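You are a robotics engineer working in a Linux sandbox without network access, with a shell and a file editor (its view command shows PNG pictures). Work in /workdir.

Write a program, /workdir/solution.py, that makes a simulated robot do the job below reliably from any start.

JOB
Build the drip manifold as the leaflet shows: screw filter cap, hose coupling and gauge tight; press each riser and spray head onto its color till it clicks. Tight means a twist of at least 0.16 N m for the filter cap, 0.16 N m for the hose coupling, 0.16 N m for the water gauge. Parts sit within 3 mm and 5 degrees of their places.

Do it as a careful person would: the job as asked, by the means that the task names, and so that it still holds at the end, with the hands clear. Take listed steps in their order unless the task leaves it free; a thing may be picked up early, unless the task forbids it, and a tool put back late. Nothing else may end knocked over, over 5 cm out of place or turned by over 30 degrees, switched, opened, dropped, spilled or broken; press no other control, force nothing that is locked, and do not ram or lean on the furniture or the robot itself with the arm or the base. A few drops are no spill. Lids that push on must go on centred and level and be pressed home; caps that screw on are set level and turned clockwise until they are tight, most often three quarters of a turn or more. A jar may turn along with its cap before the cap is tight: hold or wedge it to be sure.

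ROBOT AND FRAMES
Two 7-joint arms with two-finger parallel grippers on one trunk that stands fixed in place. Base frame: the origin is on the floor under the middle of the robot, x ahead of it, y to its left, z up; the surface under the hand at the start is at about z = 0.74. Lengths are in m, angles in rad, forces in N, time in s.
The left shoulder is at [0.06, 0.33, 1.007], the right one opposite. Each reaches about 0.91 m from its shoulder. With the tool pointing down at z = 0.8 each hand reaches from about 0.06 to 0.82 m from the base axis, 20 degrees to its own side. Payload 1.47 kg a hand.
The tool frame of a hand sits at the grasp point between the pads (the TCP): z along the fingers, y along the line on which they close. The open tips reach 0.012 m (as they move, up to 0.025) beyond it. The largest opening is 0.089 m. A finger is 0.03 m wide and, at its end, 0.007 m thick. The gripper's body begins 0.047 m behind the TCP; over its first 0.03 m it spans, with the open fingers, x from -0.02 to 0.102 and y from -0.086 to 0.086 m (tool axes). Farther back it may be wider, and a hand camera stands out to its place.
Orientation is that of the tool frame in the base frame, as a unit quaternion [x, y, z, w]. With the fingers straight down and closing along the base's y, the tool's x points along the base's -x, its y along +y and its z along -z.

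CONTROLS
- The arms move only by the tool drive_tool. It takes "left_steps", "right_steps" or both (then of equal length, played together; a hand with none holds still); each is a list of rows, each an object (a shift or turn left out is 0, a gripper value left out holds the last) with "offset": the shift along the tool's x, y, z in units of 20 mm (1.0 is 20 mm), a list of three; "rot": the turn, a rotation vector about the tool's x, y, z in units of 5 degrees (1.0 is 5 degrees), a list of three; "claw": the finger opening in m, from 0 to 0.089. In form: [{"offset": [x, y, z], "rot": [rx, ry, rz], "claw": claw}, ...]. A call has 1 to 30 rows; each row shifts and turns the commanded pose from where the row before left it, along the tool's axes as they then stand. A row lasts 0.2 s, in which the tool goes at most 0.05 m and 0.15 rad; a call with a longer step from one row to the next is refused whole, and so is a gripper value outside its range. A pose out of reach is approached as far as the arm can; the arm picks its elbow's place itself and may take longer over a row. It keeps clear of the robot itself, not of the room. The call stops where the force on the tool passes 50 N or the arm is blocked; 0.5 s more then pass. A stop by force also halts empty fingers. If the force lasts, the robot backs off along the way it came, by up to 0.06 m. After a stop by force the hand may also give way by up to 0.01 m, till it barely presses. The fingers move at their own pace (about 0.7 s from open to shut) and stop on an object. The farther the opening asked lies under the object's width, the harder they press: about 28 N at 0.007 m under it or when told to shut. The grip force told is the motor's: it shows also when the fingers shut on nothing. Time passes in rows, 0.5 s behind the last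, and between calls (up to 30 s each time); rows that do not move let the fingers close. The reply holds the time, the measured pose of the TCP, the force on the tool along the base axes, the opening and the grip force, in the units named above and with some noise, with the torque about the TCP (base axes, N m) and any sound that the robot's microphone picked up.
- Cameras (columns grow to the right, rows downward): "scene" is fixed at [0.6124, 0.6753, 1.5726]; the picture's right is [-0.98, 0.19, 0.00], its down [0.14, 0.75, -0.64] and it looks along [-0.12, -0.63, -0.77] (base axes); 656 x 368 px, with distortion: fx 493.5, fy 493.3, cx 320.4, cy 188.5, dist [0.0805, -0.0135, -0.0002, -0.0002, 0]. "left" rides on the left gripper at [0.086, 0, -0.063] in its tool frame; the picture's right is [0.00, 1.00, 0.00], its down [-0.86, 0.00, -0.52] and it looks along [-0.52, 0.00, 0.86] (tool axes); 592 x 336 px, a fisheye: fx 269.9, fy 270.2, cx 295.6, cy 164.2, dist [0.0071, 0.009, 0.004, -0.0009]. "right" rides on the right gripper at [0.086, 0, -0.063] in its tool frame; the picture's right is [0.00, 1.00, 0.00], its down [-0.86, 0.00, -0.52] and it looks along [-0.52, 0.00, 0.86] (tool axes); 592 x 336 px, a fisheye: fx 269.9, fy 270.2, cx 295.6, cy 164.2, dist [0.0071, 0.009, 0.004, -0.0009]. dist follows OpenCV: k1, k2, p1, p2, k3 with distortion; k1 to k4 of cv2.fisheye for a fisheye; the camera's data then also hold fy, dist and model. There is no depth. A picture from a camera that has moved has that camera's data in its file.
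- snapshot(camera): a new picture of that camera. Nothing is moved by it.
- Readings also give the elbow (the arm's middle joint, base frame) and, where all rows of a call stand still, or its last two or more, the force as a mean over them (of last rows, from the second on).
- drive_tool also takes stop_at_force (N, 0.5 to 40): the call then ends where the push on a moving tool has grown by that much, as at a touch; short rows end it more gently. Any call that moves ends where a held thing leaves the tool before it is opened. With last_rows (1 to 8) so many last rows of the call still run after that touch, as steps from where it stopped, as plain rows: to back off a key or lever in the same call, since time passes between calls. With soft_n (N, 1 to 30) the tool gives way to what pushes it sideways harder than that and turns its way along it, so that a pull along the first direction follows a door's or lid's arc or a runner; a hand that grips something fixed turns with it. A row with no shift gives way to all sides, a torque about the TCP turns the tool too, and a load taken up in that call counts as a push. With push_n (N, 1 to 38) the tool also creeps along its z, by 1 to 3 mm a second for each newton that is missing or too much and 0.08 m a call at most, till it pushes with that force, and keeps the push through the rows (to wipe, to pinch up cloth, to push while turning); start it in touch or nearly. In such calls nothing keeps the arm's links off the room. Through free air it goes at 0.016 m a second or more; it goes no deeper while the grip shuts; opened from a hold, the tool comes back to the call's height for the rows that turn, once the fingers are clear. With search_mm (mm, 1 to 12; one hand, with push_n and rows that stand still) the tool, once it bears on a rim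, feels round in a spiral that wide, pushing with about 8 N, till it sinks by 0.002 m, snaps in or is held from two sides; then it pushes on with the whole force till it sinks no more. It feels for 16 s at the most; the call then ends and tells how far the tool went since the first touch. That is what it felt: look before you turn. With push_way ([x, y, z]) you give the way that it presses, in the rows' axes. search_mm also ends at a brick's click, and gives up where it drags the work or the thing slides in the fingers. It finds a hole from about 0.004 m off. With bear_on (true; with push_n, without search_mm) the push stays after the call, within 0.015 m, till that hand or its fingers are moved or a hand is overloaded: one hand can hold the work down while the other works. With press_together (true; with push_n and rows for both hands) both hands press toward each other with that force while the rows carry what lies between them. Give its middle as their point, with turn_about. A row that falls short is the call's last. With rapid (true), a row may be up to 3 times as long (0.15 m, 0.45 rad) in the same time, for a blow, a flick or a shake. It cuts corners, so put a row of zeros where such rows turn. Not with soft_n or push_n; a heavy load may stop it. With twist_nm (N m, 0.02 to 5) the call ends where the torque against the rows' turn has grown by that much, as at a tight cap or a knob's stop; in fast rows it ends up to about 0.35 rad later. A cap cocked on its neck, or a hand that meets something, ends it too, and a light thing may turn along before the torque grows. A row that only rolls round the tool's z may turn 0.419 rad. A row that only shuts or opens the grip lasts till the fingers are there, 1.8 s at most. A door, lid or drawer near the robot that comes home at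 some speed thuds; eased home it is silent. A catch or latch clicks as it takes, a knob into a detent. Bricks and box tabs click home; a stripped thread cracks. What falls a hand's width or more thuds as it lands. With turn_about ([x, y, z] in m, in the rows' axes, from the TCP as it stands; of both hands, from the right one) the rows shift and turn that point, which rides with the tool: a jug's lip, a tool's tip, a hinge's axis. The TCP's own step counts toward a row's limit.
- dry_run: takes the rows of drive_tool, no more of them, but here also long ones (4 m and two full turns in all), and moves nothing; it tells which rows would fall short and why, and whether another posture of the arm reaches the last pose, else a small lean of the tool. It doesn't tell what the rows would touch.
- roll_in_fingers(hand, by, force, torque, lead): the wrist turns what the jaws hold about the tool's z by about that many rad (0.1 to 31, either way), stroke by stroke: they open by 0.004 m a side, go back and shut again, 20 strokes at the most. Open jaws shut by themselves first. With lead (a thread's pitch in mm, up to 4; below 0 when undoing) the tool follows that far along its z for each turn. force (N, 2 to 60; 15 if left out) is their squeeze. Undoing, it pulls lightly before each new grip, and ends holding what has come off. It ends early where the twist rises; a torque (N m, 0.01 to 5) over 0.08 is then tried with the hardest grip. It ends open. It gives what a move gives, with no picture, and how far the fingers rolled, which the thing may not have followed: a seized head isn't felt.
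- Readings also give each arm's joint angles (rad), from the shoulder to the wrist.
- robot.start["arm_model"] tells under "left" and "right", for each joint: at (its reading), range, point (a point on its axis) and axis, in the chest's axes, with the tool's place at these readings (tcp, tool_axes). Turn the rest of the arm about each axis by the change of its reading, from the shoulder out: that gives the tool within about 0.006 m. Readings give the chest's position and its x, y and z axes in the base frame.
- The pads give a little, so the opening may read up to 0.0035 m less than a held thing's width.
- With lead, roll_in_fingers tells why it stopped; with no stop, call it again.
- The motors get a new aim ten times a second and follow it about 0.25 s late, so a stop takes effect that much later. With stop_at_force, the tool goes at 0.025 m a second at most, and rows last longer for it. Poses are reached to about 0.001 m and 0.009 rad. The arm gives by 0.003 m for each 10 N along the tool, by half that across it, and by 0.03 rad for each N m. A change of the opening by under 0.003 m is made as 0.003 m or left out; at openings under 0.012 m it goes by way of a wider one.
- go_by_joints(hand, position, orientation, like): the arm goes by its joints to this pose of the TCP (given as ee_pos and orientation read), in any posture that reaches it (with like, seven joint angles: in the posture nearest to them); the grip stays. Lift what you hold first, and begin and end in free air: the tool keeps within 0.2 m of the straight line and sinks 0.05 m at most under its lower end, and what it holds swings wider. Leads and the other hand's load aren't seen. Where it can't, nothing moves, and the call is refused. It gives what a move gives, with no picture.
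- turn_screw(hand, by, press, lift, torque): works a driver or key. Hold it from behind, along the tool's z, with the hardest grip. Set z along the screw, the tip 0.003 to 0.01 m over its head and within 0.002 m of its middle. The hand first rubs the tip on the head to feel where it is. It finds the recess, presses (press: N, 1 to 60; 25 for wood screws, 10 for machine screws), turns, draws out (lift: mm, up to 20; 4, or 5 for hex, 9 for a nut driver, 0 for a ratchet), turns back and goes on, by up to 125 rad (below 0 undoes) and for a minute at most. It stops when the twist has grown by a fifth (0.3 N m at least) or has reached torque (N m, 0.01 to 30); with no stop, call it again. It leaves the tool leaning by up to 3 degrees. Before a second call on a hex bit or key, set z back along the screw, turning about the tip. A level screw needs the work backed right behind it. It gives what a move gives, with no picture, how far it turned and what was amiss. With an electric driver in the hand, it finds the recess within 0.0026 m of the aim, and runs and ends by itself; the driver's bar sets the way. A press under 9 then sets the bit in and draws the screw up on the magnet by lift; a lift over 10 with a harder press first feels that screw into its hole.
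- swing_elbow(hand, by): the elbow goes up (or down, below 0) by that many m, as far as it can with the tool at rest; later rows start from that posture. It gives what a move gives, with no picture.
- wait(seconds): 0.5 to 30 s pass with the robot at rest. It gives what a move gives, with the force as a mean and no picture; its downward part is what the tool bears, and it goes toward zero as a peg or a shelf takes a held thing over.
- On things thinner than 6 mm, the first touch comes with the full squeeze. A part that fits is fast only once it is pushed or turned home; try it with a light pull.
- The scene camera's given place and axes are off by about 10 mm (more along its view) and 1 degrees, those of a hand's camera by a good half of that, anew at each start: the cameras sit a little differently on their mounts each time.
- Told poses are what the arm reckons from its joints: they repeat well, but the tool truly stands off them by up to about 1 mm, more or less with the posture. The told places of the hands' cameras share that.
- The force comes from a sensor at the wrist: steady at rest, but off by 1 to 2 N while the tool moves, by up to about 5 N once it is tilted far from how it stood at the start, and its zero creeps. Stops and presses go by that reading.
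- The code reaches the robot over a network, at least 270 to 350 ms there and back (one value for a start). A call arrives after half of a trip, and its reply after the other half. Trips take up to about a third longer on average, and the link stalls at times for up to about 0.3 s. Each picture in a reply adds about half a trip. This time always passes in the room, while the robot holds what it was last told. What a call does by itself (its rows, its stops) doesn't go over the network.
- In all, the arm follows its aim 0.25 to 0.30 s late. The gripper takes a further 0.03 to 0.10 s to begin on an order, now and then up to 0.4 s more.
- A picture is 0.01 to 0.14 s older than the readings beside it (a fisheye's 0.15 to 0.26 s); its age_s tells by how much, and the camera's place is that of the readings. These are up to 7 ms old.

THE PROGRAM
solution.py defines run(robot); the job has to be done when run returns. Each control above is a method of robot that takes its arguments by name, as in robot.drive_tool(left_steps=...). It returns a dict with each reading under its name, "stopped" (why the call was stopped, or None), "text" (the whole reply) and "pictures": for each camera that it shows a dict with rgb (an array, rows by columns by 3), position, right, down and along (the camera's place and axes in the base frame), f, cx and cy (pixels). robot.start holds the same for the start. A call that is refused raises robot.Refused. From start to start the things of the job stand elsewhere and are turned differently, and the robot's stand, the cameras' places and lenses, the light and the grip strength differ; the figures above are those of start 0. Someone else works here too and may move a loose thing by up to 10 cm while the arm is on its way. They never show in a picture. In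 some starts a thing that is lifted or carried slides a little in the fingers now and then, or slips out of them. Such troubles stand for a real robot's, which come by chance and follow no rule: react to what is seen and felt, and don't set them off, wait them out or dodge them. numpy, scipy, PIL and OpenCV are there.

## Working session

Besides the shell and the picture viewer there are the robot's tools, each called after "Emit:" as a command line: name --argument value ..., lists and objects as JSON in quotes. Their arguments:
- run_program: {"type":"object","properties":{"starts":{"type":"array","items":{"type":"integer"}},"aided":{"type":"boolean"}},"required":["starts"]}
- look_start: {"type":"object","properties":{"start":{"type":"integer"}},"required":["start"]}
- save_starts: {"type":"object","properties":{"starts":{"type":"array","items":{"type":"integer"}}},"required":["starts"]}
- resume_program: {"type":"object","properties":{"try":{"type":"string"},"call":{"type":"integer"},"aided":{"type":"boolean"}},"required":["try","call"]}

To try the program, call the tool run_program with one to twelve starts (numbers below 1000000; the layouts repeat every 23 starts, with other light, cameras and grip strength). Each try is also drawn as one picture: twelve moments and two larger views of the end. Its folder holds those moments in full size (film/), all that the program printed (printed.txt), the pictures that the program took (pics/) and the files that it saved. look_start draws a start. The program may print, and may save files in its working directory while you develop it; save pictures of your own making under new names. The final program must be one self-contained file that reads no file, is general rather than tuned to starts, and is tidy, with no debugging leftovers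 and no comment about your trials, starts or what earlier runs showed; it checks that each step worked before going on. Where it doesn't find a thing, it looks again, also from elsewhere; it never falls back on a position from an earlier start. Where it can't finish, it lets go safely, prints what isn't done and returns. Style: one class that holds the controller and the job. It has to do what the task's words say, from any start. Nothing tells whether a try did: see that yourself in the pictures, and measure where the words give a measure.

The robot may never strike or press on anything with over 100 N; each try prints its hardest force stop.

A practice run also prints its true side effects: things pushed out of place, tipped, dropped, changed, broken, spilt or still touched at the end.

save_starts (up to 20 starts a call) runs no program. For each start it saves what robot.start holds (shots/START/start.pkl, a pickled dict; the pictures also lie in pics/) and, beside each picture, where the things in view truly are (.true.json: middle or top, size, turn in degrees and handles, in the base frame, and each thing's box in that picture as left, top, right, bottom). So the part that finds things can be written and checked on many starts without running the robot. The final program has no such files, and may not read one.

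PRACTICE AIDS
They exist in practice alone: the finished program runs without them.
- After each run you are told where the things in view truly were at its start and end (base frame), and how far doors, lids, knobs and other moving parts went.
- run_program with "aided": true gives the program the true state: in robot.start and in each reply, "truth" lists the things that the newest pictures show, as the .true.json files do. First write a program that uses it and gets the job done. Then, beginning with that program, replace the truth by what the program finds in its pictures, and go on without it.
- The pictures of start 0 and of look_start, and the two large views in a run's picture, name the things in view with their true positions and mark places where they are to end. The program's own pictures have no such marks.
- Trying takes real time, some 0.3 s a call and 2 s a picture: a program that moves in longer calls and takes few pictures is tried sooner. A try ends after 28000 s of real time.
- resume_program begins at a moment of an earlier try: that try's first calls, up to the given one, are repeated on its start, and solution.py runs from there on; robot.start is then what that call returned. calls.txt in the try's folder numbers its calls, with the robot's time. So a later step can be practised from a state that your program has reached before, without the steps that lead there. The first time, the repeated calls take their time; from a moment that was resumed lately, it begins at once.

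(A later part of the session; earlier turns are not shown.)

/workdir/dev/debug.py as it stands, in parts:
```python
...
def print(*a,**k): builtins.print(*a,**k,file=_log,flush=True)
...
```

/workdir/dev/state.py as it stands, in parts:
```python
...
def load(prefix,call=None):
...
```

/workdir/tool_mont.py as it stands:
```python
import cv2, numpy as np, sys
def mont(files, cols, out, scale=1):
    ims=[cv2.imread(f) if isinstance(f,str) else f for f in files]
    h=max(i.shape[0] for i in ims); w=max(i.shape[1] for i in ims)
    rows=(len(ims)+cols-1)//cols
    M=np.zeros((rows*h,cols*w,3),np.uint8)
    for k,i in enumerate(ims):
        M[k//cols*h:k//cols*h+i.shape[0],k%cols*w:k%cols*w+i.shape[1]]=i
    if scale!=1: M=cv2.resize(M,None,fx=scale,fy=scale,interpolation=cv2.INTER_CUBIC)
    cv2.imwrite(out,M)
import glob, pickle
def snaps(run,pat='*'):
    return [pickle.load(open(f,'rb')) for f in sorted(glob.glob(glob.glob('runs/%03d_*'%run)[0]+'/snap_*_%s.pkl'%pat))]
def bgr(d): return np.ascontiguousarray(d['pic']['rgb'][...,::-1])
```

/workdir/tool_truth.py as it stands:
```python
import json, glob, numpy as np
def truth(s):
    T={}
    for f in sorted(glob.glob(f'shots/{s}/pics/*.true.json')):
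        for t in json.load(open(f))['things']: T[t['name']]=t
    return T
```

Emit:
run_program --starts '[242,243,244,245,246,247,248,249,250,251,252]'

```text
start 242: the program ran to its end; ended at 1350 s after 686 calls; force stops 0; side effects: none; picture: runs/058_start242/film.png
truly, at the start (base frame, m): drip manifold middle [0.629, 0.031, 0.78], turned -90.0 degrees; filter screen middle [0.451, 0.311, 0.763], turned -107.0 degrees; filter cap middle [0.637, 0.377, 0.754], turned 19.0 degrees; hose coupling middle [0.538, 0.316, 0.753], turned -126.0 degrees; water gauge middle [0.414, 0.058, 0.759], turned 38.0 degrees; red riser middle [0.616, -0.256, 0.748], turned -108.0 degrees; red spray head middle [0.469, -0.277, 0.748], turned 9.0 degrees; yellow riser middle [0.651, -0.197, 0.787], turned -90.0 degrees; yellow spray head middle [0.523, 0.022, 0.748], turned -66.0 degrees; green riser middle [0.489, -0.197, 0.795], turned -90.0 degrees; green spray head middle [0.46, -0.053, 0.748], turned 56.0 degrees; blue riser middle [0.597, -0.197, 0.802], turned -90.0 degrees; blue spray head middle [0.52, 0.102, 0.748], turned 48.0 degrees; gauge block middle [0.505, 0.17, 0.748], turned -90.0 degrees; riser block middle [0.57, -0.197, 0.749], turned -90.0 degrees; manifold leaflet middle [0.792, 0.051, 0.873], turned -89.0 degrees
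truly, at the end (base frame, m): drip manifold middle [0.643, -0.104, 0.794], turned -86.0 degrees; filter cap middle [0.637, -0.016, 0.831], turned 25.0 degrees; hose coupling middle [0.633, 0.048, 0.824], turned 87.0 degrees; water gauge middle [0.642, -0.087, 0.826], turned 76.0 degrees; red riser middle [0.646, -0.141, 0.84], turned 130.0 degrees; red spray head middle [0.646, -0.138, 0.874], turned 179.0 degrees; yellow riser middle [0.648, -0.177, 0.85], turned -89.0 degrees; yellow spray head middle [0.471, 0.061, 0.748], turned 148.0 degrees; green riser middle [0.651, -0.213, 0.86], turned -121.0 degrees; green spray head middle [0.46, -0.053, 0.748], turned 56.0 degrees; blue riser middle [0.654, -0.249, 0.87], turned -90.0 degrees; blue spray head middle [0.52, 0.102, 0.748], turned 48.0 degrees; thumb nut middle [0.49, 0.513, 0.747], turned -90.0 degrees; end cap middle [0.47, 0.6, 0.747], turned -90.0 degrees; thumb nut middle [0.56, 0.533, 0.747], turned -90.0 degrees; chain sprocket middle [0.548, 0.615, 0.749], turned -90.0 degrees
Setback: the hose coupling slipped from the fingers.
Setback: the red riser is not where it was.
Setback: the red riser does not go onto its port.
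Setback: the red riser is not where it was.
Setback: the manifold is not where it was.
Setback: the manifold is not where it was.
Setback: the manifold is not where it was.
Setback: the manifold is not where it was.
Setback: the manifold is not where it was.
Setback: the manifold is not where it was.
Setback: the manifold is not where it was.
Setback: the manifold is not where it was.
Setback: the manifold is not where it was.
Setback: the manifold is not where it was.
Setback: the manifold is not where it was.
Setback: the manifold is not where it was.
Setback: the manifold is not where it was.
Setback: the manifold is not where it was.
Setback: the manifold is not where it was.
Setback: the manifold is not where it was.
Setback: the manifold is not where it was.
Setback: the manifold is not where it was.
Setback: the manifold is not where it was.
Setback: the manifold is not where it was.
Not done: yellow spray head, green spray head, blue spray head.

start 243: the program ran to its end; ended at 1072 s after 589 calls; force stops 0; side effects: none; picture: runs/058_start243/film.png
truly, at the start (base frame, m): drip manifold middle [0.605, 0.001, 0.78], turned -90.0 degrees; filter screen middle [0.764, 0.319, 0.763], turned -133.0 degrees; filter cap middle [0.46, 0.218, 0.754], turned 80.0 degrees; hose coupling middle [0.612, 0.294, 0.753], turned 72.0 degrees; water gauge middle [0.637, 0.386, 0.759], turned 133.0 degrees; red riser middle [0.517, -0.145, 0.748], turned 145.0 degrees; red spray head middle [0.439, 0.036, 0.748], turned -99.0 degrees; yellow riser middle [0.623, -0.26, 0.787], turned -85.0 degrees; yellow spray head middle [0.47, -0.189, 0.748], turned 15.0 degrees; green riser middle [0.462, -0.275, 0.795], turned -85.0 degrees; green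 spray head middle [0.482, 0.01, 0.748], turned 5.0 degrees; blue riser middle [0.569, -0.265, 0.802], turned -85.0 degrees; blue spray head middle [0.806, -0.278, 0.748], turned -143.0 degrees; riser block middle [0.542, -0.268, 0.749], turned -85.0 degrees; gauge block middle [0.505, 0.12, 0.748], turned -90.0 degrees; thumb nut middle [0.49, 0.463, 0.747], turned -90.0 degrees
truly, at the end (base frame, m): drip manifold middle [0.604, 0.0, 0.78], turned -90.0 degrees; filter cap middle [0.603, 0.085, 0.824], turned 30.0 degrees; hose coupling middle [0.603, 0.15, 0.822], turned 27.0 degrees; water gauge middle [0.604, 0.015, 0.813], turned 118.0 degrees; red riser middle [0.604, -0.04, 0.823], turned -165.0 degrees; red spray head middle [0.604, -0.04, 0.858], turned -160.0 degrees; yellow riser middle [0.604, -0.077, 0.831], turned -88.0 degrees; yellow spray head middle [0.604, -0.077, 0.873], turned -164.0 degrees; green riser middle [0.604, -0.114, 0.838], turned -17.0 degrees; green spray head middle [0.604, -0.114, 0.888], turned -163.0 degrees; blue riser middle [0.605, -0.151, 0.846], turned -53.0 degrees; blue spray head middle [0.604, -0.151, 0.903], turned -147.0 degrees; thumb nut middle [0.56, 0.483, 0.747], turned -90.0 degrees; chain sprocket middle [0.548, 0.565, 0.749], turned -90.0 degrees
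Setback: the hose coupling slipped from the fingers.
The manifold is built.

start 244: the program ran to its end; ended at 1184 s after 624 calls; force stops 1, the hardest at 50 N; side effects: none; picture: runs/058_start244/film.png
truly, at the start (base frame, m): drip manifold middle [0.632, -0.035, 0.78], turned -90.0 degrees; filter screen middle [0.549, 0.257, 0.763], turned 68.0 degrees; filter cap middle [0.639, 0.311, 0.754], turned 139.0 degrees; hose coupling middle [0.542, -0.074, 0.753], turned 174.0 degrees; water gauge middle [0.448, 0.291, 0.759], turned 4.0 degrees; red riser middle [0.48, -0.134, 0.748], turned -115.0 degrees; red spray head middle [0.53, -0.172, 0.748], turned 51.0 degrees; yellow riser middle [0.657, -0.332, 0.787], turned -95.0 degrees; yellow spray head middle [0.493, -0.088, 0.748], turned 9.0 degrees; green riser middle [0.496, -0.316, 0.795], turned -95.0 degrees; green spray head middle [0.796, -0.291, 0.748], turned -53.0 degrees; blue riser middle [0.603, -0.327, 0.802], turned -95.0 degrees; blue spray head middle [0.598, 0.176, 0.748], turned 84.0 degrees; gauge block middle [0.505, 0.07, 0.748], turned -90.0 degrees; riser block middle [0.576, -0.324, 0.749], turned -95.0 degrees
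truly, at the end (base frame, m): drip manifold middle [0.631, -0.034, 0.78], turned -90.0 degrees; filter cap middle [0.63, 0.051, 0.824], turned 137.0 degrees; water gauge middle [0.631, -0.019, 0.813], turned -81.0 degrees; red riser middle [0.631, -0.074, 0.823], turned -176.0 degrees; red spray head middle [0.631, -0.074, 0.858], turned 165.0 degrees; yellow riser middle [0.631, -0.111, 0.831], turned -94.0 degrees; yellow spray head middle [0.631, -0.111, 0.873], turned -149.0 degrees; green riser middle [0.631, -0.148, 0.838], turned -109.0 degrees; green spray head middle [0.631, -0.148, 0.888], turned -179.0 degrees; blue riser middle [0.632, -0.185, 0.846], turned -95.0 degrees; blue spray head middle [0.632, -0.185, 0.903], turned -44.0 degrees; end cap middle [0.47, 0.5, 0.747], turned -90.0 degrees; shaft bridge middle [0.475, 0.695, 0.745], turned -90.0 degrees
Setback: the fingers met something beside the yellow riser.
Setback: the blue riser is not where it was.
The manifold is built.

start 245: the program ran to its end; ended at 1040 s after 570 calls; force stops 0; side effects: none; picture: runs/058_start245/film.png
truly, at the start (base frame, m): drip manifold middle [0.57, 0.144, 0.78], turned -95.0 degrees; filter screen middle [0.496, 0.502, 0.763], turned -116.0 degrees; filter cap middle [0.435, 0.055, 0.754], turned -177.0 degrees; hose coupling middle [0.401, 0.359, 0.753], turned -67.0 degrees; water gauge middle [0.414, 0.47, 0.759], turned 71.0 degrees; red riser middle [0.434, -0.067, 0.748], turned -107.0 degrees; red spray head middle [0.518, -0.208, 0.748], turned -36.0 degrees; yellow riser middle [0.575, -0.154, 0.787], turned -91.0 degrees; yellow spray head middle [0.597, 0.374, 0.748], turned 2.0 degrees; green riser middle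 [0.413, -0.151, 0.795], turned -91.0 degrees; green spray head middle [0.495, -0.066, 0.748], turned 156.0 degrees; blue riser middle [0.521, -0.153, 0.802], turned -91.0 degrees; blue spray head middle [0.454, 0.32, 0.748], turned 73.0 degrees; riser block middle [0.494, -0.152, 0.749], turned -91.0 degrees; gauge block middle [0.455, 0.22, 0.748], turned -90.0 degrees; thumb nut middle [0.44, 0.563, 0.747], turned -90.0 degrees
truly, at the end (base frame, m): drip manifold middle [0.57, 0.144, 0.78], turned -95.0 degrees; filter cap middle [0.577, 0.228, 0.824], turned -146.0 degrees; hose coupling middle [0.583, 0.293, 0.822], turned 94.0 degrees; water gauge middle [0.571, 0.159, 0.813], turned 55.0 degrees; red riser middle [0.566, 0.104, 0.823], turned 148.0 degrees; red spray head middle [0.566, 0.104, 0.858], turned 141.0 degrees; yellow riser middle [0.563, 0.067, 0.831], turned -36.0 degrees; yellow spray head middle [0.563, 0.067, 0.873], turned -170.0 degrees; green riser middle [0.559, 0.03, 0.838], turned -34.0 degrees; green spray head middle [0.559, 0.03, 0.888], turned -170.0 degrees; blue riser middle [0.556, -0.007, 0.846], turned -67.0 degrees; blue spray head middle [0.556, -0.007, 0.904], turned -125.0 degrees; thumb nut middle [0.44, 0.563, 0.747], turned -90.0 degrees; end cap middle [0.42, 0.65, 0.747], turned -90.0 degrees; thumb nut middle [0.51, 0.583, 0.747], turned -90.0 degrees; chain sprocket middle [0.498, 0.665, 0.749], turned -90.0 degrees
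The manifold is built.

start 246: the program ran to its end; ended at 1052 s after 556 calls; force stops 0; side effects: none; picture: runs/058_start246/film.png
truly, at the start (base frame, m): drip manifold middle [0.705, 0.111, 0.78], turned -86.0 degrees; filter screen middle [0.785, 0.39, 0.763], turned 135.0 degrees; filter cap middle [0.619, 0.356, 0.754], turned 130.0 degrees; hose coupling middle [0.544, -0.019, 0.753], turned 171.0 degrees; water gauge middle [0.587, 0.276, 0.759], turned -38.0 degrees; red riser middle [0.591, -0.161, 0.748], turned -63.0 degrees; red spray head middle [0.596, 0.08, 0.748], turned -72.0 degrees; yellow riser middle [0.829, -0.145, 0.787], turned -90.0 degrees; yellow spray head middle [0.602, 0.01, 0.748], turned -166.0 degrees; green riser middle [0.667, -0.144, 0.795], turned -90.0 degrees; green spray head middle [0.567, 0.177, 0.748], turned 2.0 degrees; blue riser middle [0.775, -0.144, 0.802], turned -90.0 degrees; blue spray head middle [0.591, 0.138, 0.748], turned 68.0 degrees; gauge block middle [0.592, 0.238, 0.748], turned -103.0 degrees
truly, at the end (base frame, m): drip manifold middle [0.701, 0.111, 0.78], turned -86.0 degrees; filter cap middle [0.696, 0.196, 0.824], turned 130.0 degrees; hose coupling middle [0.692, 0.261, 0.822], turned 102.0 degrees; water gauge middle [0.7, 0.126, 0.813], turned -13.0 degrees; red riser middle [0.704, 0.071, 0.823], turned -177.0 degrees; red spray head middle [0.704, 0.071, 0.858], turned 169.0 degrees; yellow riser middle [0.706, 0.034, 0.831], turned -127.0 degrees; yellow spray head middle [0.706, 0.034, 0.873], turned -162.0 degrees; green riser middle [0.709, -0.003, 0.838], turned -120.0 degrees; green spray head middle [0.709, -0.002, 0.888], turned -161.0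 degrees; blue riser middle [0.711, -0.039, 0.846], turned -30.0 degrees; blue spray head middle [0.711, -0.039, 0.903], turned -161.0 degrees; thumb nut middle [0.59, 0.563, 0.747], turned -90.0 degrees
The manifold is built.

start 247: the program ran to its end; ended at 1006 s after 533 calls; force stops 0; side effects: none; picture: runs/058_start247/film.png
truly, at the start (base frame, m): drip manifold middle [0.634, 0.024, 0.78], turned -92.0 degrees; filter screen middle [0.433, 0.294, 0.763], turned -134.0 degrees; filter cap middle [0.543, 0.407, 0.754], turned -74.0 degrees; hose coupling middle [0.624, 0.326, 0.753], turned -179.0 degrees; water gauge middle [0.526, 0.273, 0.759], turned -82.0 degrees; red riser middle [0.808, -0.23, 0.748], turned -52.0 degrees; red spray head middle [0.537, 0.086, 0.748], turned 47.0 degrees; yellow riser middle [0.609, -0.219, 0.787], turned -94.0 degrees; yellow spray head middle [0.417, 0.16, 0.748], turned -116.0 degrees; green riser middle [0.448, -0.207, 0.795], turned -94.0 degrees; green spray head middle [0.477, -0.046, 0.748], turned 177.0 degrees; blue riser middle [0.555, -0.215, 0.802], turned -94.0 degrees; blue spray head middle [0.552, 0.019, 0.748], turned -83.0 degrees; riser block middle [0.528, -0.213, 0.749], turned -94.0 degrees; gauge block middle [0.505, 0.17, 0.748], turned -90.0 degrees; manifold leaflet middle [0.8, 0.078, 0.873], turned -90.0 degrees
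truly, at the end (base frame, m): drip manifold middle [0.636, 0.026, 0.78], turned -92.0 degrees; hose coupling middle [0.642, 0.176, 0.822], turned 109.0 degrees; water gauge middle [0.636, 0.041, 0.813], turned -35.0 degrees; red riser middle [0.634, -0.014, 0.823], turned 149.0 degrees; red spray head middle [0.634, -0.014, 0.858], turned -168.0 degrees; yellow riser middle [0.633, -0.051, 0.831], turned -66.0 degrees; yellow spray head middle [0.633, -0.051, 0.873], turned 177.0 degrees; green riser middle [0.631, -0.088, 0.838], turned -36.0 degrees; green spray head middle [0.631, -0.087, 0.888], turned 177.0 degrees; blue riser middle [0.629, -0.124, 0.846], turned -83.0 degrees; blue spray head middle [0.629, -0.125, 0.903], turned -93.0 degrees; thumb nut middle [0.49, 0.513, 0.747], turned -90.0 degrees; end cap middle [0.47, 0.6, 0.747], turned -90.0 degrees; thumb nut middle [0.56, 0.533, 0.747], turned -90.0 degrees; chain sprocket middle [0.548, 0.615, 0.749], turned -90.0 degrees
The manifold is built.

start 248: the program ran to its end; ended at 1174 s after 633 calls; force stops 0; side effects: none; picture: runs/058_start248/film.png
truly, at the start (base frame, m): drip manifold middle [0.682, 0.065, 0.78], turned -90.0 degrees; filter screen middle [0.567, 0.005, 0.763], turned -109.0 degrees; filter cap middle [0.701, 0.375, 0.754], turned 79.0 degrees; hose coupling middle [0.649, 0.285, 0.753], turned -120.0 degrees; water gauge middle [0.538, 0.247, 0.759], turned -13.0 degrees; red riser middle [0.56, -0.259, 0.748], turned -134.0 degrees; red spray head middle [0.482, -0.132, 0.748], turned -92.0 degrees; yellow riser middle [0.707, -0.189, 0.787], turned -94.0 degrees; yellow spray head middle [0.481, 0.282, 0.748], turned 158.0 degrees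; green riser middle [0.545, -0.178, 0.795], turned -94.0 degrees; green spray head middle [0.513, -0.029, 0.748], turned 96.0 degrees; blue riser middle [0.653, -0.185, 0.802], turned -94.0 degrees; blue spray head middle [0.55, 0.081, 0.748], turned -57.0 degrees; riser block middle [0.626, -0.184, 0.749], turned -94.0 degrees; gauge block middle [0.555, 0.17, 0.748], turned -90.0 degrees
truly, at the end (base frame, m): drip manifold middle [0.681, 0.071, 0.78], turned -90.0 degrees; filter cap middle [0.681, 0.156, 0.824], turned 59.0 degrees; hose coupling middle [0.681, 0.221, 0.822], turned 102.0 degrees; water gauge middle [0.681, 0.086, 0.813], turned -58.0 degrees; red riser middle [0.681, 0.031, 0.823], turned 147.0 degrees; red spray head middle [0.681, 0.031, 0.858], turned 180.0 degrees; yellow riser middle [0.681, -0.006, 0.831], turned -78.0 degrees; yellow spray head middle [0.681, -0.006, 0.873], turned -166.0 degrees; green riser middle [0.681, -0.043, 0.838], turned -56.0 degrees; green spray head middle [0.681, -0.043, 0.889], turned -165.0 degrees; blue riser middle [0.681, -0.08, 0.846], turned -68.0 degrees; blue spray head middle [0.681, -0.08, 0.903], turned -151.0 degrees; thumb nut middle [0.54, 0.513, 0.747], turned -90.0 degrees; end cap middle [0.52, 0.6, 0.747], turned -90.0 degrees
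Setback: the filter screen is not where it was.
Setback: the hose coupling is not on its port.
The manifold is built.

start 249: the program ran to its end; ended at 1036 s after 548 calls; force stops 0; side effects: none; picture: runs/058_start249/film.png
truly, at the start (base frame, m): drip manifold middle [0.661, -0.112, 0.78], turned -92.0 degrees; filter screen middle [0.605, 0.133, 0.763], turned -26.0 degrees; filter cap middle [0.616, 0.277, 0.754], turned 28.0 degrees; hose coupling middle [0.494, 0.059, 0.753], turned 99.0 degrees; water gauge middle [0.51, 0.278, 0.759], turned 87.0 degrees; red riser middle [0.551, -0.159, 0.748], turned -147.0 degrees; red spray head middle [0.578, 0.08, 0.748], turned 40.0 degrees; yellow riser middle [0.684, -0.348, 0.787], turned -84.0 degrees; yellow spray head middle [0.657, 0.142, 0.748], turned 0.0 degrees; green riser middle [0.523, -0.366, 0.795], turned -84.0 degrees; green spray head middle [0.593, -0.43, 0.748], turned 48.0 degrees; blue riser middle [0.63, -0.354, 0.802], turned -84.0 degrees; blue spray head middle [0.49, -0.177, 0.748], turned -126.0 degrees; riser block middle [0.603, -0.357, 0.749], turned -84.0 degrees; gauge block middle [0.555, 0.02, 0.748], turned -90.0 degrees
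truly, at the end (base frame, m): drip manifold middle [0.66, -0.11, 0.78], turned -91.0 degrees; filter cap middle [0.662, -0.025, 0.824], turned -40.0 degrees; hose coupling middle [0.664, 0.04, 0.822], turned 100.0 degrees; water gauge middle [0.661, -0.095, 0.813], turned 152.0 degrees; red riser middle [0.659, -0.15, 0.823], turned 147.0 degrees; red spray head middle [0.659, -0.15, 0.858], turned 178.0 degrees; yellow riser middle [0.658, -0.187, 0.831], turned -56.0 degrees; yellow spray head middle [0.658, -0.187, 0.873], turned 177.0 degrees; green riser middle [0.657, -0.224, 0.838], turned -28.0 degrees; green spray head middle [0.657, -0.224, 0.888], turned 178.0 degrees; blue riser middle [0.656, -0.261, 0.846], turned -73.0 degrees; blue spray head middle [0.656, -0.261, 0.903], turned -106.0 degrees; thumb nut middle [0.54, 0.363, 0.747], turned -90.0 degrees
The manifold is built.

start 250: the program ran to its end; ended at 1169 s after 631 calls; force stops 0; side effects: none; picture: runs/058_start250/film.png
truly, at the start (base frame, m): drip manifold middle [0.633, -0.068, 0.78], turned -91.0 degrees; filter screen middle [0.549, 0.166, 0.763], turned -105.0 degrees; filter cap middle [0.462, 0.158, 0.754], turned 40.0 degrees; hose coupling middle [0.62, 0.281, 0.753], turned -166.0 degrees; water gauge middle [0.466, 0.305, 0.759], turned -177.0 degrees; red riser middle [0.5, -0.227, 0.748], turned -102.0 degrees; red spray head middle [0.443, -0.034, 0.748], turned 83.0 degrees; yellow riser middle [0.651, -0.297, 0.787], turned -90.0 degrees; yellow spray head middle [0.485, -0.023, 0.748], turned -29.0 degrees; green riser middle [0.489, -0.297, 0.795], turned -90.0 degrees; green spray head middle [0.425, -0.321, 0.748], turned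 9.0 degrees; blue riser middle [0.597, -0.297, 0.802], turned -90.0 degrees; blue spray head middle [0.475, -0.15, 0.748], turned -70.0 degrees; gauge block middle [0.505, 0.07, 0.748], turned -90.0 degrees; riser block middle [0.57, -0.297, 0.749], turned -90.0 degrees; thumb nut middle [0.49, 0.413, 0.747], turned -90.0 degrees
truly, at the end (base frame, m): drip manifold middle [0.633, -0.067, 0.78], turned -91.0 degrees; filter cap middle [0.635, 0.018, 0.824], turned 53.0 degrees; hose coupling middle [0.636, 0.083, 0.822], turned 81.0 degrees; water gauge middle [0.633, -0.052, 0.813], turned -115.0 degrees; red riser middle [0.632, -0.107, 0.823], turned 142.0 degrees; red spray head middle [0.632, -0.107, 0.858], turned -166.0 degrees; yellow riser middle [0.632, -0.144, 0.831], turned -32.0 degrees; yellow spray head middle [0.632, -0.144, 0.873], turned -166.0 degrees; green riser middle [0.631, -0.181, 0.838], turned -48.0 degrees; green spray head middle [0.631, -0.181, 0.888], turned 164.0 degrees; blue riser middle [0.63, -0.218, 0.846], turned -79.0 degrees; blue spray head middle [0.63, -0.218, 0.903], turned -166.0 degrees; end cap middle [0.47, 0.5, 0.747], turned -90.0 degrees; thumb nut middle [0.49, 0.413, 0.747], turned -90.0 degrees; chain sprocket middle [0.548, 0.515, 0.749], turned -90.0 degrees; thumb nut middle [0.56, 0.433, 0.747], turned -90.0 degrees
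Setback: the red riser slipped from the fingers.
Setback: the blue spray head is not on its port.
The manifold is built.

start 251: the program ran to its end; ended at 2209 s after 993 calls; force stops 1, the hardest at 50 N; side effects: none; picture: runs/058_start251/film.png
truly, at the start (base frame, m): drip manifold middle [0.587, 0.115, 0.78], turned -91.0 degrees; filter screen middle [0.513, 0.513, 0.763], turned 141.0 degrees; filter cap middle [0.713, 0.397, 0.754], turned 93.0 degrees; hose coupling middle [0.383, 0.248, 0.753], turned -82.0 degrees; water gauge middle [0.449, 0.407, 0.759], turned 160.0 degrees; red riser middle [0.452, -0.024, 0.748], turned -165.0 degrees; red spray head middle [0.453, -0.208, 0.748], turned -65.0 degrees; yellow riser middle [0.595, -0.15, 0.787], turned -92.0 degrees; yellow spray head middle [0.385, 0.187, 0.748], turned 63.0 degrees; green riser middle [0.433, -0.144, 0.795], turned -92.0 degrees; green spray head middle [0.438, 0.16, 0.748], turned -58.0 degrees; blue riser middle [0.541, -0.148, 0.802], turned -92.0 degrees; blue spray head middle [0.379, 0.118, 0.748], turned -76.0 degrees; riser block middle [0.514, -0.147, 0.749], turned -92.0 degrees; gauge block middle [0.455, 0.22, 0.748], turned -90.0 degrees; manifold leaflet middle [0.752, 0.1, 0.873], turned -90.0 degrees
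truly, at the end (base frame, m): drip manifold middle [0.491, -0.028, 0.78], turned -114.0 degrees; filter cap middle [0.526, 0.05, 0.824], turned 77.0 degrees; hose coupling middle [0.553, 0.109, 0.822], turned 90.0 degrees; red spray head middle [0.156, -0.058, 0.054], turned 96.0 degrees; yellow spray head middle [0.385, 0.187, 0.748], turned 63.0 degrees; green spray head middle [0.438, 0.16, 0.748], turned -58.0 degrees; blue riser middle [0.49, -0.237, 0.803], turned -93.0 degrees; blue spray head middle [0.379, 0.118, 0.748], turned -76.0 degrees; thumb nut middle [0.44, 0.563, 0.747], turned -90.0 degrees; end cap middle [0.42, 0.65, 0.747], turned -90.0 degrees; thumb nut middle [0.51, 0.583, 0.747], turned -90.0 degrees; chain sprocket middle [0.498, 0.665, 0.749], turned -90.0 degrees; riser block middle [0.462, -0.235, 0.749], turned -95.0 degrees; motor capacitor middle [0.595, 0.56, 0.766], turned -90.0 degrees; gauge block middle [0.455, 0.22, 0.748], turned -90.0 degrees
Setback: the hose coupling slipped from the fingers.
Setback: the right hand did not arrive (None).
Setback: the green riser is not where it was.
Setback: the green riser is nowhere to be seen.
Setback: the green riser is nowhere to be seen.
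Setback: the green riser is nowhere to be seen.
Setback: the green riser is nowhere to be seen.
Setback: the green riser is nowhere to be seen.
Setback: the green riser is nowhere to be seen.
Setback: the green riser is nowhere to be seen.
Setback: the green riser is nowhere to be seen.
Setback: the green riser is nowhere to be seen.
Setback: the green riser is nowhere to be seen.
Setback: the green riser is nowhere to be seen.
Setback: the green riser is nowhere to be seen.
Setback: the green riser is nowhere to be seen.
Setback: the green riser is nowhere to be seen.
Setback: the green riser is nowhere to be seen.
Setback: the green riser is nowhere to be seen.
Setback: the green riser is nowhere to be seen.
Setback: the green riser is nowhere to be seen.
Not done: green riser, blue riser, red spray head, yellow spray head, green spray head, blue spray head.

start 252: the program ran to its end; ended at 926 s after 532 calls; force stops 0; side effects: none; picture: runs/058_start252/film.png
truly, at the start (base frame, m): drip manifold middle [0.607, 0.131, 0.78], turned -94.0 degrees; filter screen middle [0.68, 0.36, 0.763], turned 97.0 degrees; filter cap middle [0.471, 0.367, 0.754], turned -110.0 degrees; hose coupling middle [0.503, 0.084, 0.753], turned 127.0 degrees; water gauge middle [0.683, 0.422, 0.759], turned -95.0 degrees; red riser middle [0.503, -0.022, 0.748], turned -42.0 degrees; red spray head middle [0.436, 0.11, 0.748], turned -54.0 degrees; yellow riser middle [0.687, -0.149, 0.787], turned -87.0 degrees; yellow spray head middle [0.556, 0.404, 0.748], turned 84.0 degrees; green riser middle [0.525, -0.157, 0.795], turned -87.0 degrees; green spray head middle [0.443, -0.174, 0.748], turned -33.0 degrees; blue riser middle [0.633, -0.152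, 0.802], turned -87.0 degrees; blue spray head middle [0.563, -0.084, 0.748], turned 73.0 degrees; gauge block middle [0.505, 0.22, 0.748], turned -90.0 degrees; riser block middle [0.606, -0.153, 0.749], turned -87.0 degrees; manifold leaflet middle [0.786, 0.108, 0.873], turned -91.0 degrees
truly, at the end (base frame, m): drip manifold middle [0.605, 0.129, 0.78], turned -94.0 degrees; filter cap middle [0.611, 0.214, 0.824], turned -162.0 degrees; hose coupling middle [0.616, 0.279, 0.822], turned 95.0 degrees; water gauge middle [0.606, 0.144, 0.813], turned -139.0 degrees; red riser middle [0.602, 0.089, 0.823], turned 178.0 degrees; red spray head middle [0.602, 0.089, 0.858], turned 161.0 degrees; yellow riser middle [0.6, 0.053, 0.831], turned -105.0 degrees; yellow spray head middle [0.6, 0.053, 0.873], turned -156.0 degrees; green riser middle [0.597, 0.016, 0.838], turned -122.0 degrees; green spray head middle [0.597, 0.016, 0.888], turned 142.0 degrees; blue riser middle [0.595, -0.021, 0.846], turned -75.0 degrees; blue spray head middle [0.595, -0.021, 0.903], turned -135.0 degrees; thumb nut middle [0.56, 0.583, 0.747], turned -90.0 degrees
Setback: the green spray head is not where it was.
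The manifold is built.
```

```bash
cd /workdir; cat dev/probe.py; sed -n 1,60p dev/state.py
```

```text
import numpy as np
from scipy.spatial.transform import Rotation
np.set_printoptions(precision=1, suppress=True)
def run(robot):
    s = robot.start
    print('start keys', [k for k in s if 'ee_pos' in k], s['text'][:20])
    r = robot.wait(seconds=0.5)
    hand = min(('left', 'right'), key=lambda h: r[h + '_ee_pos'][2])
    p = robot.snapshot(camera=hand)
    R = Rotation.from_quat(r[hand + '_orientation']).as_matrix()
    print(hand, 'tcp', 1000 * np.array(r[hand + '_ee_pos']), 'F', r[hand + '_wrist_force'], 'w', r[hand + '_width'], 'x', R[:, 0].round(2).tolist(), 'z', R[:, 2].round(2).tolist())
    for t in p.get('truth', ()):
        if any(n in t['name'] for n in NAMES):
            print(t['name'], 1000 * np.array(t['centre']), 'in tool', 1000 * R.T @ (np.array(t['centre']) - r[hand + '_ee_pos']), t['yaw'], t['tilt'])
# offline Assembler from a saved state: A=load('021_start0',call=None)
import glob,json,pickle,time,os
exec(open('core.py').read())
from tool_mont import mont
from tool_truth import truth
np.set_printoptions(linewidth=200,suppress=True,precision=2)
def rundir(p): return sorted(glob.glob('runs/'+p+'*'),key=len)[0]
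_pf=picture_from
def picture_from(d,hand,opening=None,tool=None):
    p=_pf(d,hand)
    if opening is not None:
        p.tool=p.told@inverse(CAMERA) if tool is None else tool; p.camera=p.told; p.fingers=moved(finger_shape(opening),p.tool)
    return p
class Fake:
    def __init__(s,start): s.start=start; s.Refused=KeyError
def load(prefix,call=None):
    run=rundir(prefix); s=int(run.split('start')[1])%23
    A=Assembler(Fake(pickle.load(open(f'shots/{s}/start.pkl','rb'))))
    f=sorted(glob.glob(run+'/state_*.pkl'),key=lambda f:int(f.split('_')[-1][:-4]))[-1] if call is None else run+'/state_%03d.pkl'%call
    vars(A).update(pickle.load(open(f,'rb'))); t,c=pickle.load(open(run+'/maps.pkl','rb'))
    for old,new in zip(A.parts,kit()): vars(old).update({k:v for k,v in vars(new).items() if k not in('state','at')})
    A.table=np.unpackbits(t)[:SPOTS[...,0].size].reshape(SPOTS.shape[:2])>0; A.clutter=np.int16(55)*np.unpackbits(c).reshape(MAP_SIZE)
    A.P={p.name:p for p in A.parts}
    return A
def topmap(A,centre=None,r=None,k=1):
    h=heights_of(A.things()); im=np.full(h.shape+(3,),60,np.uint8)
    im[np.kron(A.table,np.ones((2,2)))>0]=(150,180,200); im[A.clutter>0]=(200,120,200)
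    c=cv2.applyColorMap(np.uint8(np.clip(h*2,0,255)),cv2.COLORMAP_JET); im[h>0]=c[h>0]
    if centre is not None:
        i,j=cells_of(np.array(centre,float)); r=int(r/2); im=im[max(i-r,0):i+r,max(j-r,0):j+r]
    return cv2.resize(np.ascontiguousarray(im[::-1,::-1]),None,fx=k,fy=k,interpolation=cv2.INTER_NEAREST)
def snap(prefix,call):
    run=rundir(prefix); S=sorted(glob.glob(run+'/snap_*.pkl'),key=lambda f:int(f.split('_')[-1][:-4])); F=[f for f in sorted(glob.glob(run+'/pics/*.png'),key=lambda f:int(f.split('/')[-1].split('_')[0])) if '/000_' not in f and 'scene' not in f]
    k=S.index(run+'/snap_%03d.pkl'%call); m=pickle.load(open(S[k],'rb')); f=F[k+len(F)-len(S)]
    d=json.load(open(f[:-3]+'json')); d['rgb']=cv2.imread(f)[...,::-1]; d['position']=np.array(d['position'])
    p=picture_from(d,f.split('_')[-1][:-4],m['opening'],m.get('tool')); p.camera=m['camera']; p.meta=m; p.file=f
    return p
def bgr(p): return np.ascontiguousarray(p.rgb[...,::-1])
def draw(picture,shape,at,k=4,roi=None,in_the_way=(),size=None):
    e=outline(shape,inverse(picture.camera)@at,picture,in_the_way)
    im=np.clip(picture.rgb*picture.gains*175,0,255).astype(np.uint8)[...,::-1]
    if not len(e.points): return np.zeros((size or 50,size or 50,3),np.uint8)
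    lo=e.pixels.min(0)-8; hi=e.pixels.max(0)+8
    if roi is not None: c=project(picture,apply(inverse(picture.camera)@at,np.array([roi[0]],float)))[0]; lo=c-roi[1]; hi=c+roi[1]
    if size: c=(lo+hi)/2; r=(hi-lo).max()/2; lo=c-r; hi=c+r; k=size/(2*r)
    out=cv2.warpAffine(np.ascontiguousarray(im),np.array([[k,0,-k*lo[0]],[0,k,-k*lo[1]]]),tuple(int(round(v)) for v in (hi-lo)*k),flags=cv2.INTER_CUBIC)
    miss,w=search_edges(picture,e,2)
    for u,ww in zip(e.pixels,w): cv2.circle(out,tuple(int(round(v*8)) for v in (u-lo)*k),9,(255,255,255) if ww>.4 else (255,0,255),-1,cv2.LINE_AA,3)
    return out
def survey_pics(prefix):
    run=rundir(prefix); first=min(int(f.split('_')[-1][:-4]) for f in glob.glob(run+'/state_*.pkl')); A=load(prefix,first)
    P=[snap(prefix,c) for c in sorted(int(f.split('_')[-1][:-4]) for f in glob.glob(run+'/snap_*.pkl')) if c<=first]
    for p in P: p.camera=p.told@A.mounts[p.hand]
    return A,P
def tpose(t): return pose((*(1000*np.array(t['centre'][:2])),0))@about(Z,t['yaw'])
def set_joints(A,hand,q,opening=None):
    A.state=dict(A.state); t=forward(A.arms[hand],np.array([q],float))[0][0]
    A.state[hand+'_joint angles']=np.array(q); A.state[hand+'_ee_pos']=place_of(t)/1000+TABLE; A.state[hand+'_orientation']=Rotation.from_matrix(t[:3,:3]).as_quat()
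    if opening is not None: A.state[hand+'_width']=opening/1000
    return t
```

View /workdir/runs/058_start242/film.png

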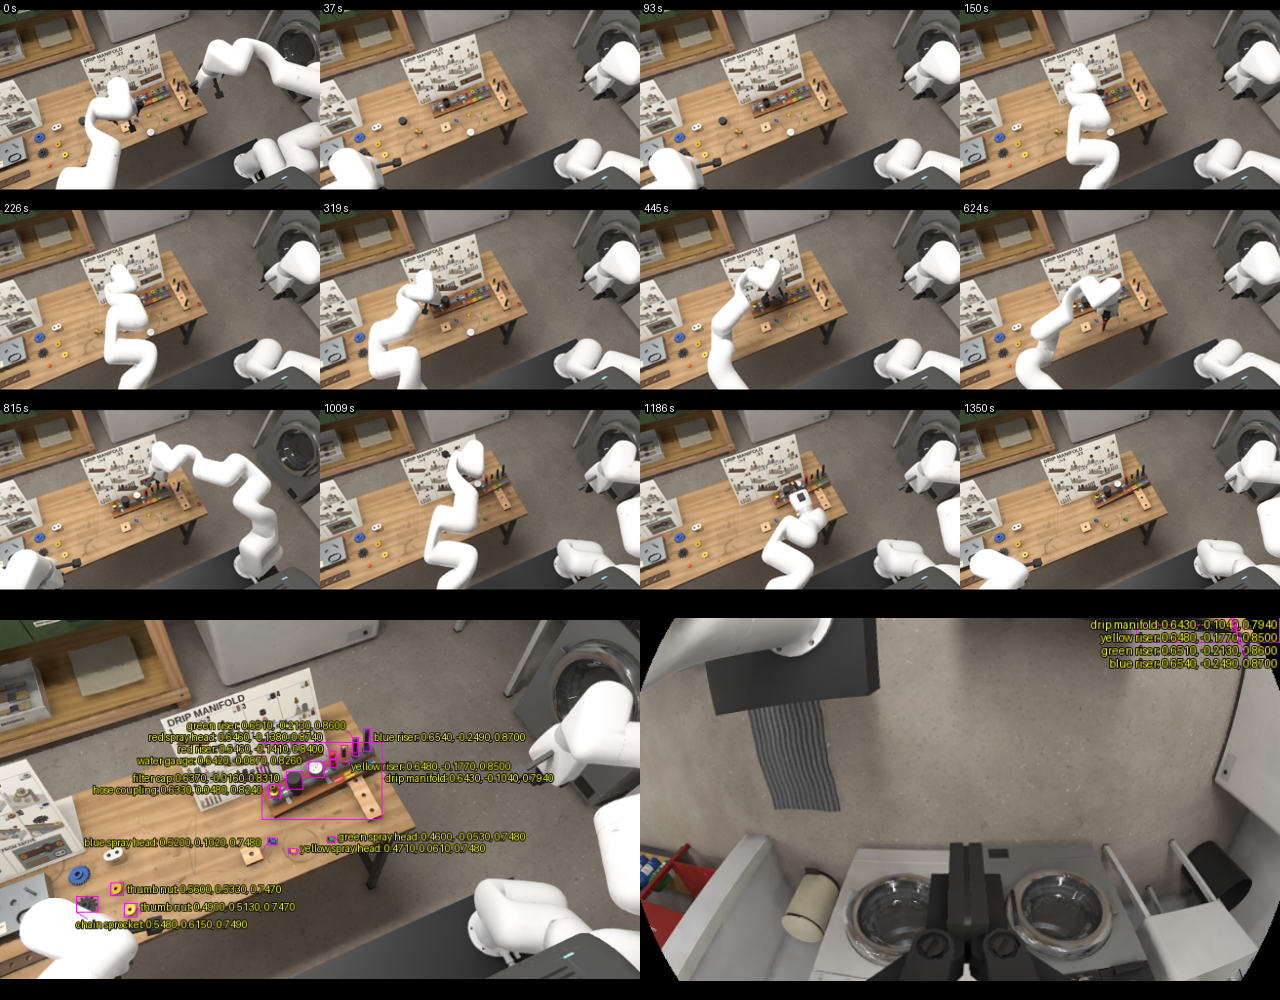

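View /workdir/runs/058_start251/film.png

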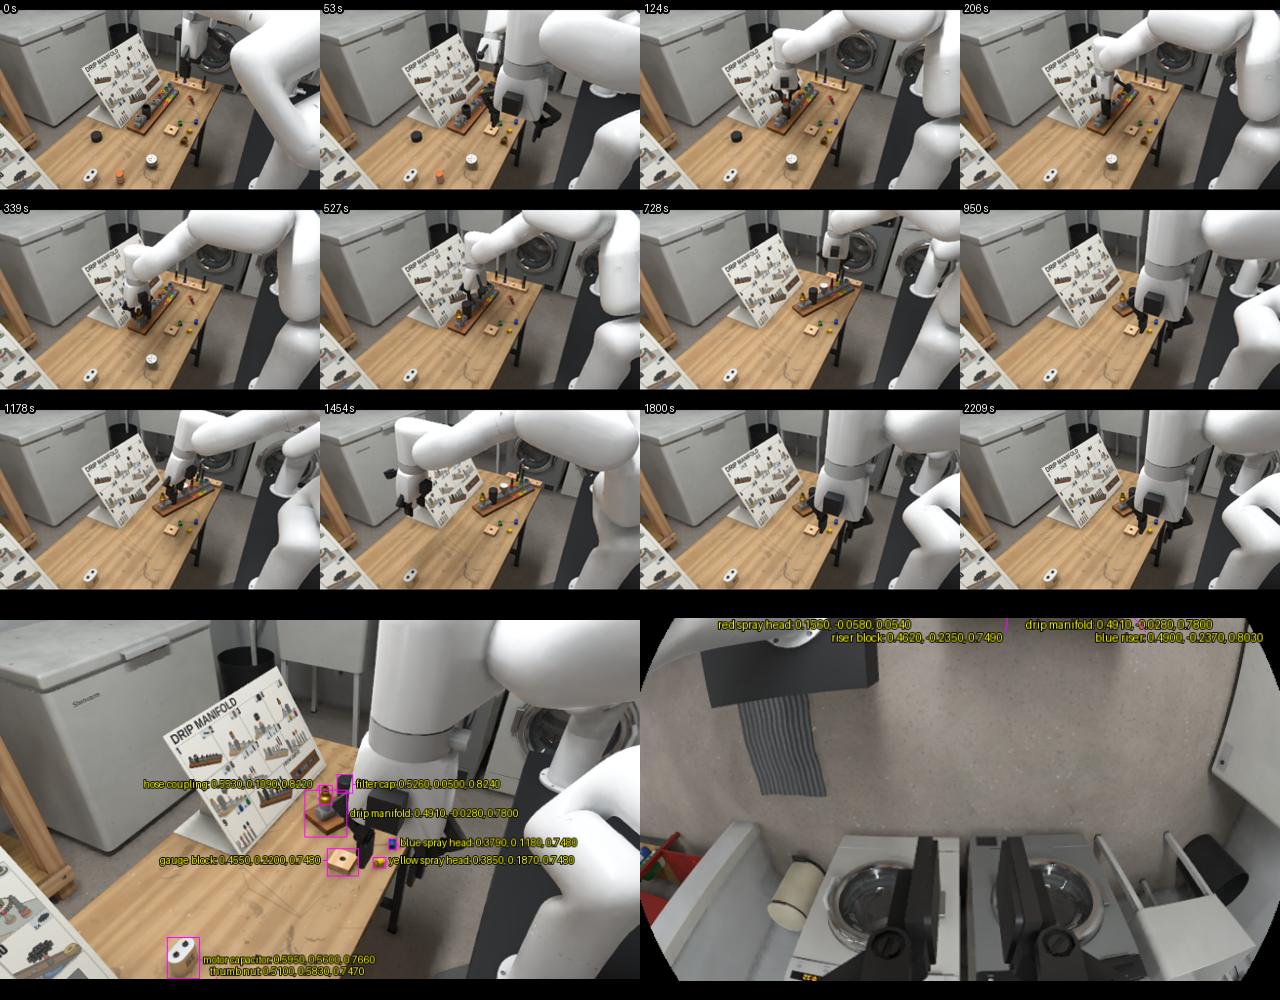

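```bash
cd /workdir && sed -n '60,200p' dev/state.py | head -40; cat > v/timeline.py <<'E'
import sys,glob,json,numpy as np
run=glob.glob('/workdir/runs/'+sys.argv[1]+'*')[0]; a,b=float(sys.argv[2]),float(sys.argv[3])
calls=[l.split() for l in open(run+'/calls.txt')]
pics=sorted([f for f in glob.glob(run+'/pics/*.json') if '/000_' not in f],key=lambda f:int(f.split('/')[-1].split('_')[0]))
k=0; out=[]
for c in calls:
    s=''
    if c[3]=='snapshot':
        d=json.load(open(pics[k])); s='\n   '+c[0]+' t'+c[1]+' SNAP '+pics[k].split('/')[-1][:-5]+' '+str((1000*np.array(d['position'])-(0,0,740)).round().astype(int))+' '+str(np.round(d['along'],2))+'\n'; k+=1
    else: s=c[0]+c[3][:2]+'@'+c[1]+' '
    if a<=float(c[1])<=b: out.append(s)
print(''.join(out))
E
./py v/timeline.py 058_start251 620 735
```

```text
    return t
def why_routes(A,hand,maps,goal,joints):
    import inspect
    src=open('core.py').read(); i=src.index('    def routes('); j=src.index('    def follow(')
    import textwrap; code=textwrap.dedent(src[i:j]).replace("        if reached.all() and not intrusion","        print(level,'unreached',np.flatnonzero(~reached),'of',len(reached),'hit',np.flatnonzero(intrusion(maps,points,2))[[0,-1]] if intrusion(maps,points,2).any() else '',len(points),intrusion(maps,points,2).max().round())\n        if reached.all() and not intrusion")
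    g=dict(globals()); exec(code,g); return g['routes'](A,hand,maps,goal,joints)
def raw_pic(f,opening=88.7):
    d=json.load(open(f[:-3]+'json')); d['rgb']=cv2.imread(f)[...,::-1]; d['position']=np.array(d['position'])
    p=picture_from(d,f.split('_')[-1][:-4],opening); p.file=f; return p
def resurvey(prefix):
    """Redo the survey of a run without state files from its pictures."""
    run=rundir(prefix); s=int(run.split('start')[1])%23
    A=Assembler(Fake(pickle.load(open(f'shots/{s}/start.pkl','rb'))))
    F=[f for f in sorted(glob.glob(run+'/pics/*.png'),key=lambda f:int(f.split('/')[-1].split('_')[0])) if 'scene' not in f]
    P=[raw_pic(f) for f in F[:16]]
    def fm():
        assert A.locate(P[:2],FAINT); return P[:2]
    A.find_manifold=fm; A.tour=lambda:P[2:]; A.survey(); A.P={p.name:p for p in A.parts}; A.pics=P; A.rest=F[16:]
    return A
312dr@620.5 
   313 t620.8 SNAP 355_right [ 678 -172  134] [-0.5   0.13 -0.85]
314dr@622.5 315dr@623.0 316dr@626.5 
   317 t626.9 SNAP 360_right [627 109 212] [-0.27 -0.44 -0.85]
318dr@629.0 
   319 t629.4 SNAP 362_right [627 108 194] [-0.27 -0.44 -0.85]
320dr@630.9 321dr@633.0 
   322 t633.4 SNAP 365_right [627 109 178] [-0.27 -0.44 -0.85]
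323dr@635.5 324dr@637.1 325dr@637.7 326dr@639.1 327dr@640.5 
   328 t640.8 SNAP 371_right [624 110 262] [-0.25 -0.45 -0.86]
329dr@642.5 330dr@645.2 331dr@646.5 332dr@647.8 333dr@649.1 334dr@650.5 335dr@651.7 336dr@653.0 337dr@654.4 338dr@655.6 339dr@657.3 340dr@658.1 341dr@660.8 342dr@662.0 
   343 t662.4 SNAP 387_right [428 -59 215] [ 0.01 -0.52 -0.85]
344dr@665.4 
   345 t665.7 SNAP 389_right [431 -59 174] [ 0.01 -0.51 -0.86]
346dr@668.0 347dr@669.3 
   348 t669.6 SNAP 392_right [430 -58 150] [ 0.01 -0.52 -0.85]
349dr@671.5 350dr@672.1 351dr@675.9 
   352 t676.4 SNAP 396_right [540  74 230] [ 0.25 -0.46 -0.85]
353dr@677.6 354dr@680.5 355dr@682.4 356dr@683.6 357dr@684.9 358dr@686.2 359dr@687.9 360dr@688.5 361dr@690.0 362dr@691.3 
   363 t691.7 SNAP 408_right [473 -69 214] [-0.25 -0.46 -0.85]
364dr@694.0 365dr@697.8 
   366 t698.1 SNAP 411_right [ 492 -179  306] [-0.31  0.18 -0.93]
367dr@700.5 368dr@704.6 
   369 t705.0 SNAP 414_right [450 -78 308] [-0.1  -0.35 -0.93]
370dr@707.6 371dr@711.8 
   372 t712.1 SNAP 417_right [ 595 -250  306] [-0.31  0.18 -0.93]
373dr@715.0 374dr@719.6 375dr@720.1 376dr@724.3 
   377 t724.7 SNAP 422_left [469 -50 306] [-0.09  0.35 -0.93]
378dr@727.8 379dr@731.9 380dr@732.4 
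```

```bash
cd /workdir && cat > v/m.py <<'E'
import sys,glob
from tool_mont import mont
run=glob.glob('/workdir/runs/'+sys.argv[1]+'*')[0]
mont([glob.glob(f'{run}/pics/{int(k):03d}_*.png')[0] for k in sys.argv[3:]],int(sys.argv[2]),'/workdir/v/m.png',0.7)
E
./py v/m.py 058_start251 3 355 360 371 387 389 392 396 408 411; ./py v/timeline.py 058_start251 575 621
```

```text
284dr@576.3 285dr@578.4 286dr@580.5 
   287 t580.9 SNAP 328_right [503  98 179] [ 0.82 -0.25 -0.51]
288dr@582.8 289dr@584.5 290dr@585.1 291dr@589.8 292dr@591.1 
   293 t591.4 SNAP 335_right [582 -14 248] [ 0.    0.52 -0.86]
294dr@593.2 295dr@596.0 296dr@597.2 297dr@598.5 298dr@599.8 299dr@601.1 300dr@602.4 301dr@603.7 302dr@605.0 303dr@606.3 304dr@608.0 305dr@608.6 306dr@612.0 307dr@613.3 
   308 t613.7 SNAP 350_right [ 676 -171  199] [-0.5   0.12 -0.86]
309dr@616.6 
   310 t616.9 SNAP 352_right [ 678 -172  159] [-0.5   0.12 -0.86]
311dr@619.2 312dr@620.5 
   313 t620.8 SNAP 355_right [ 678 -172  134] [-0.5   0.13 -0.85]
```

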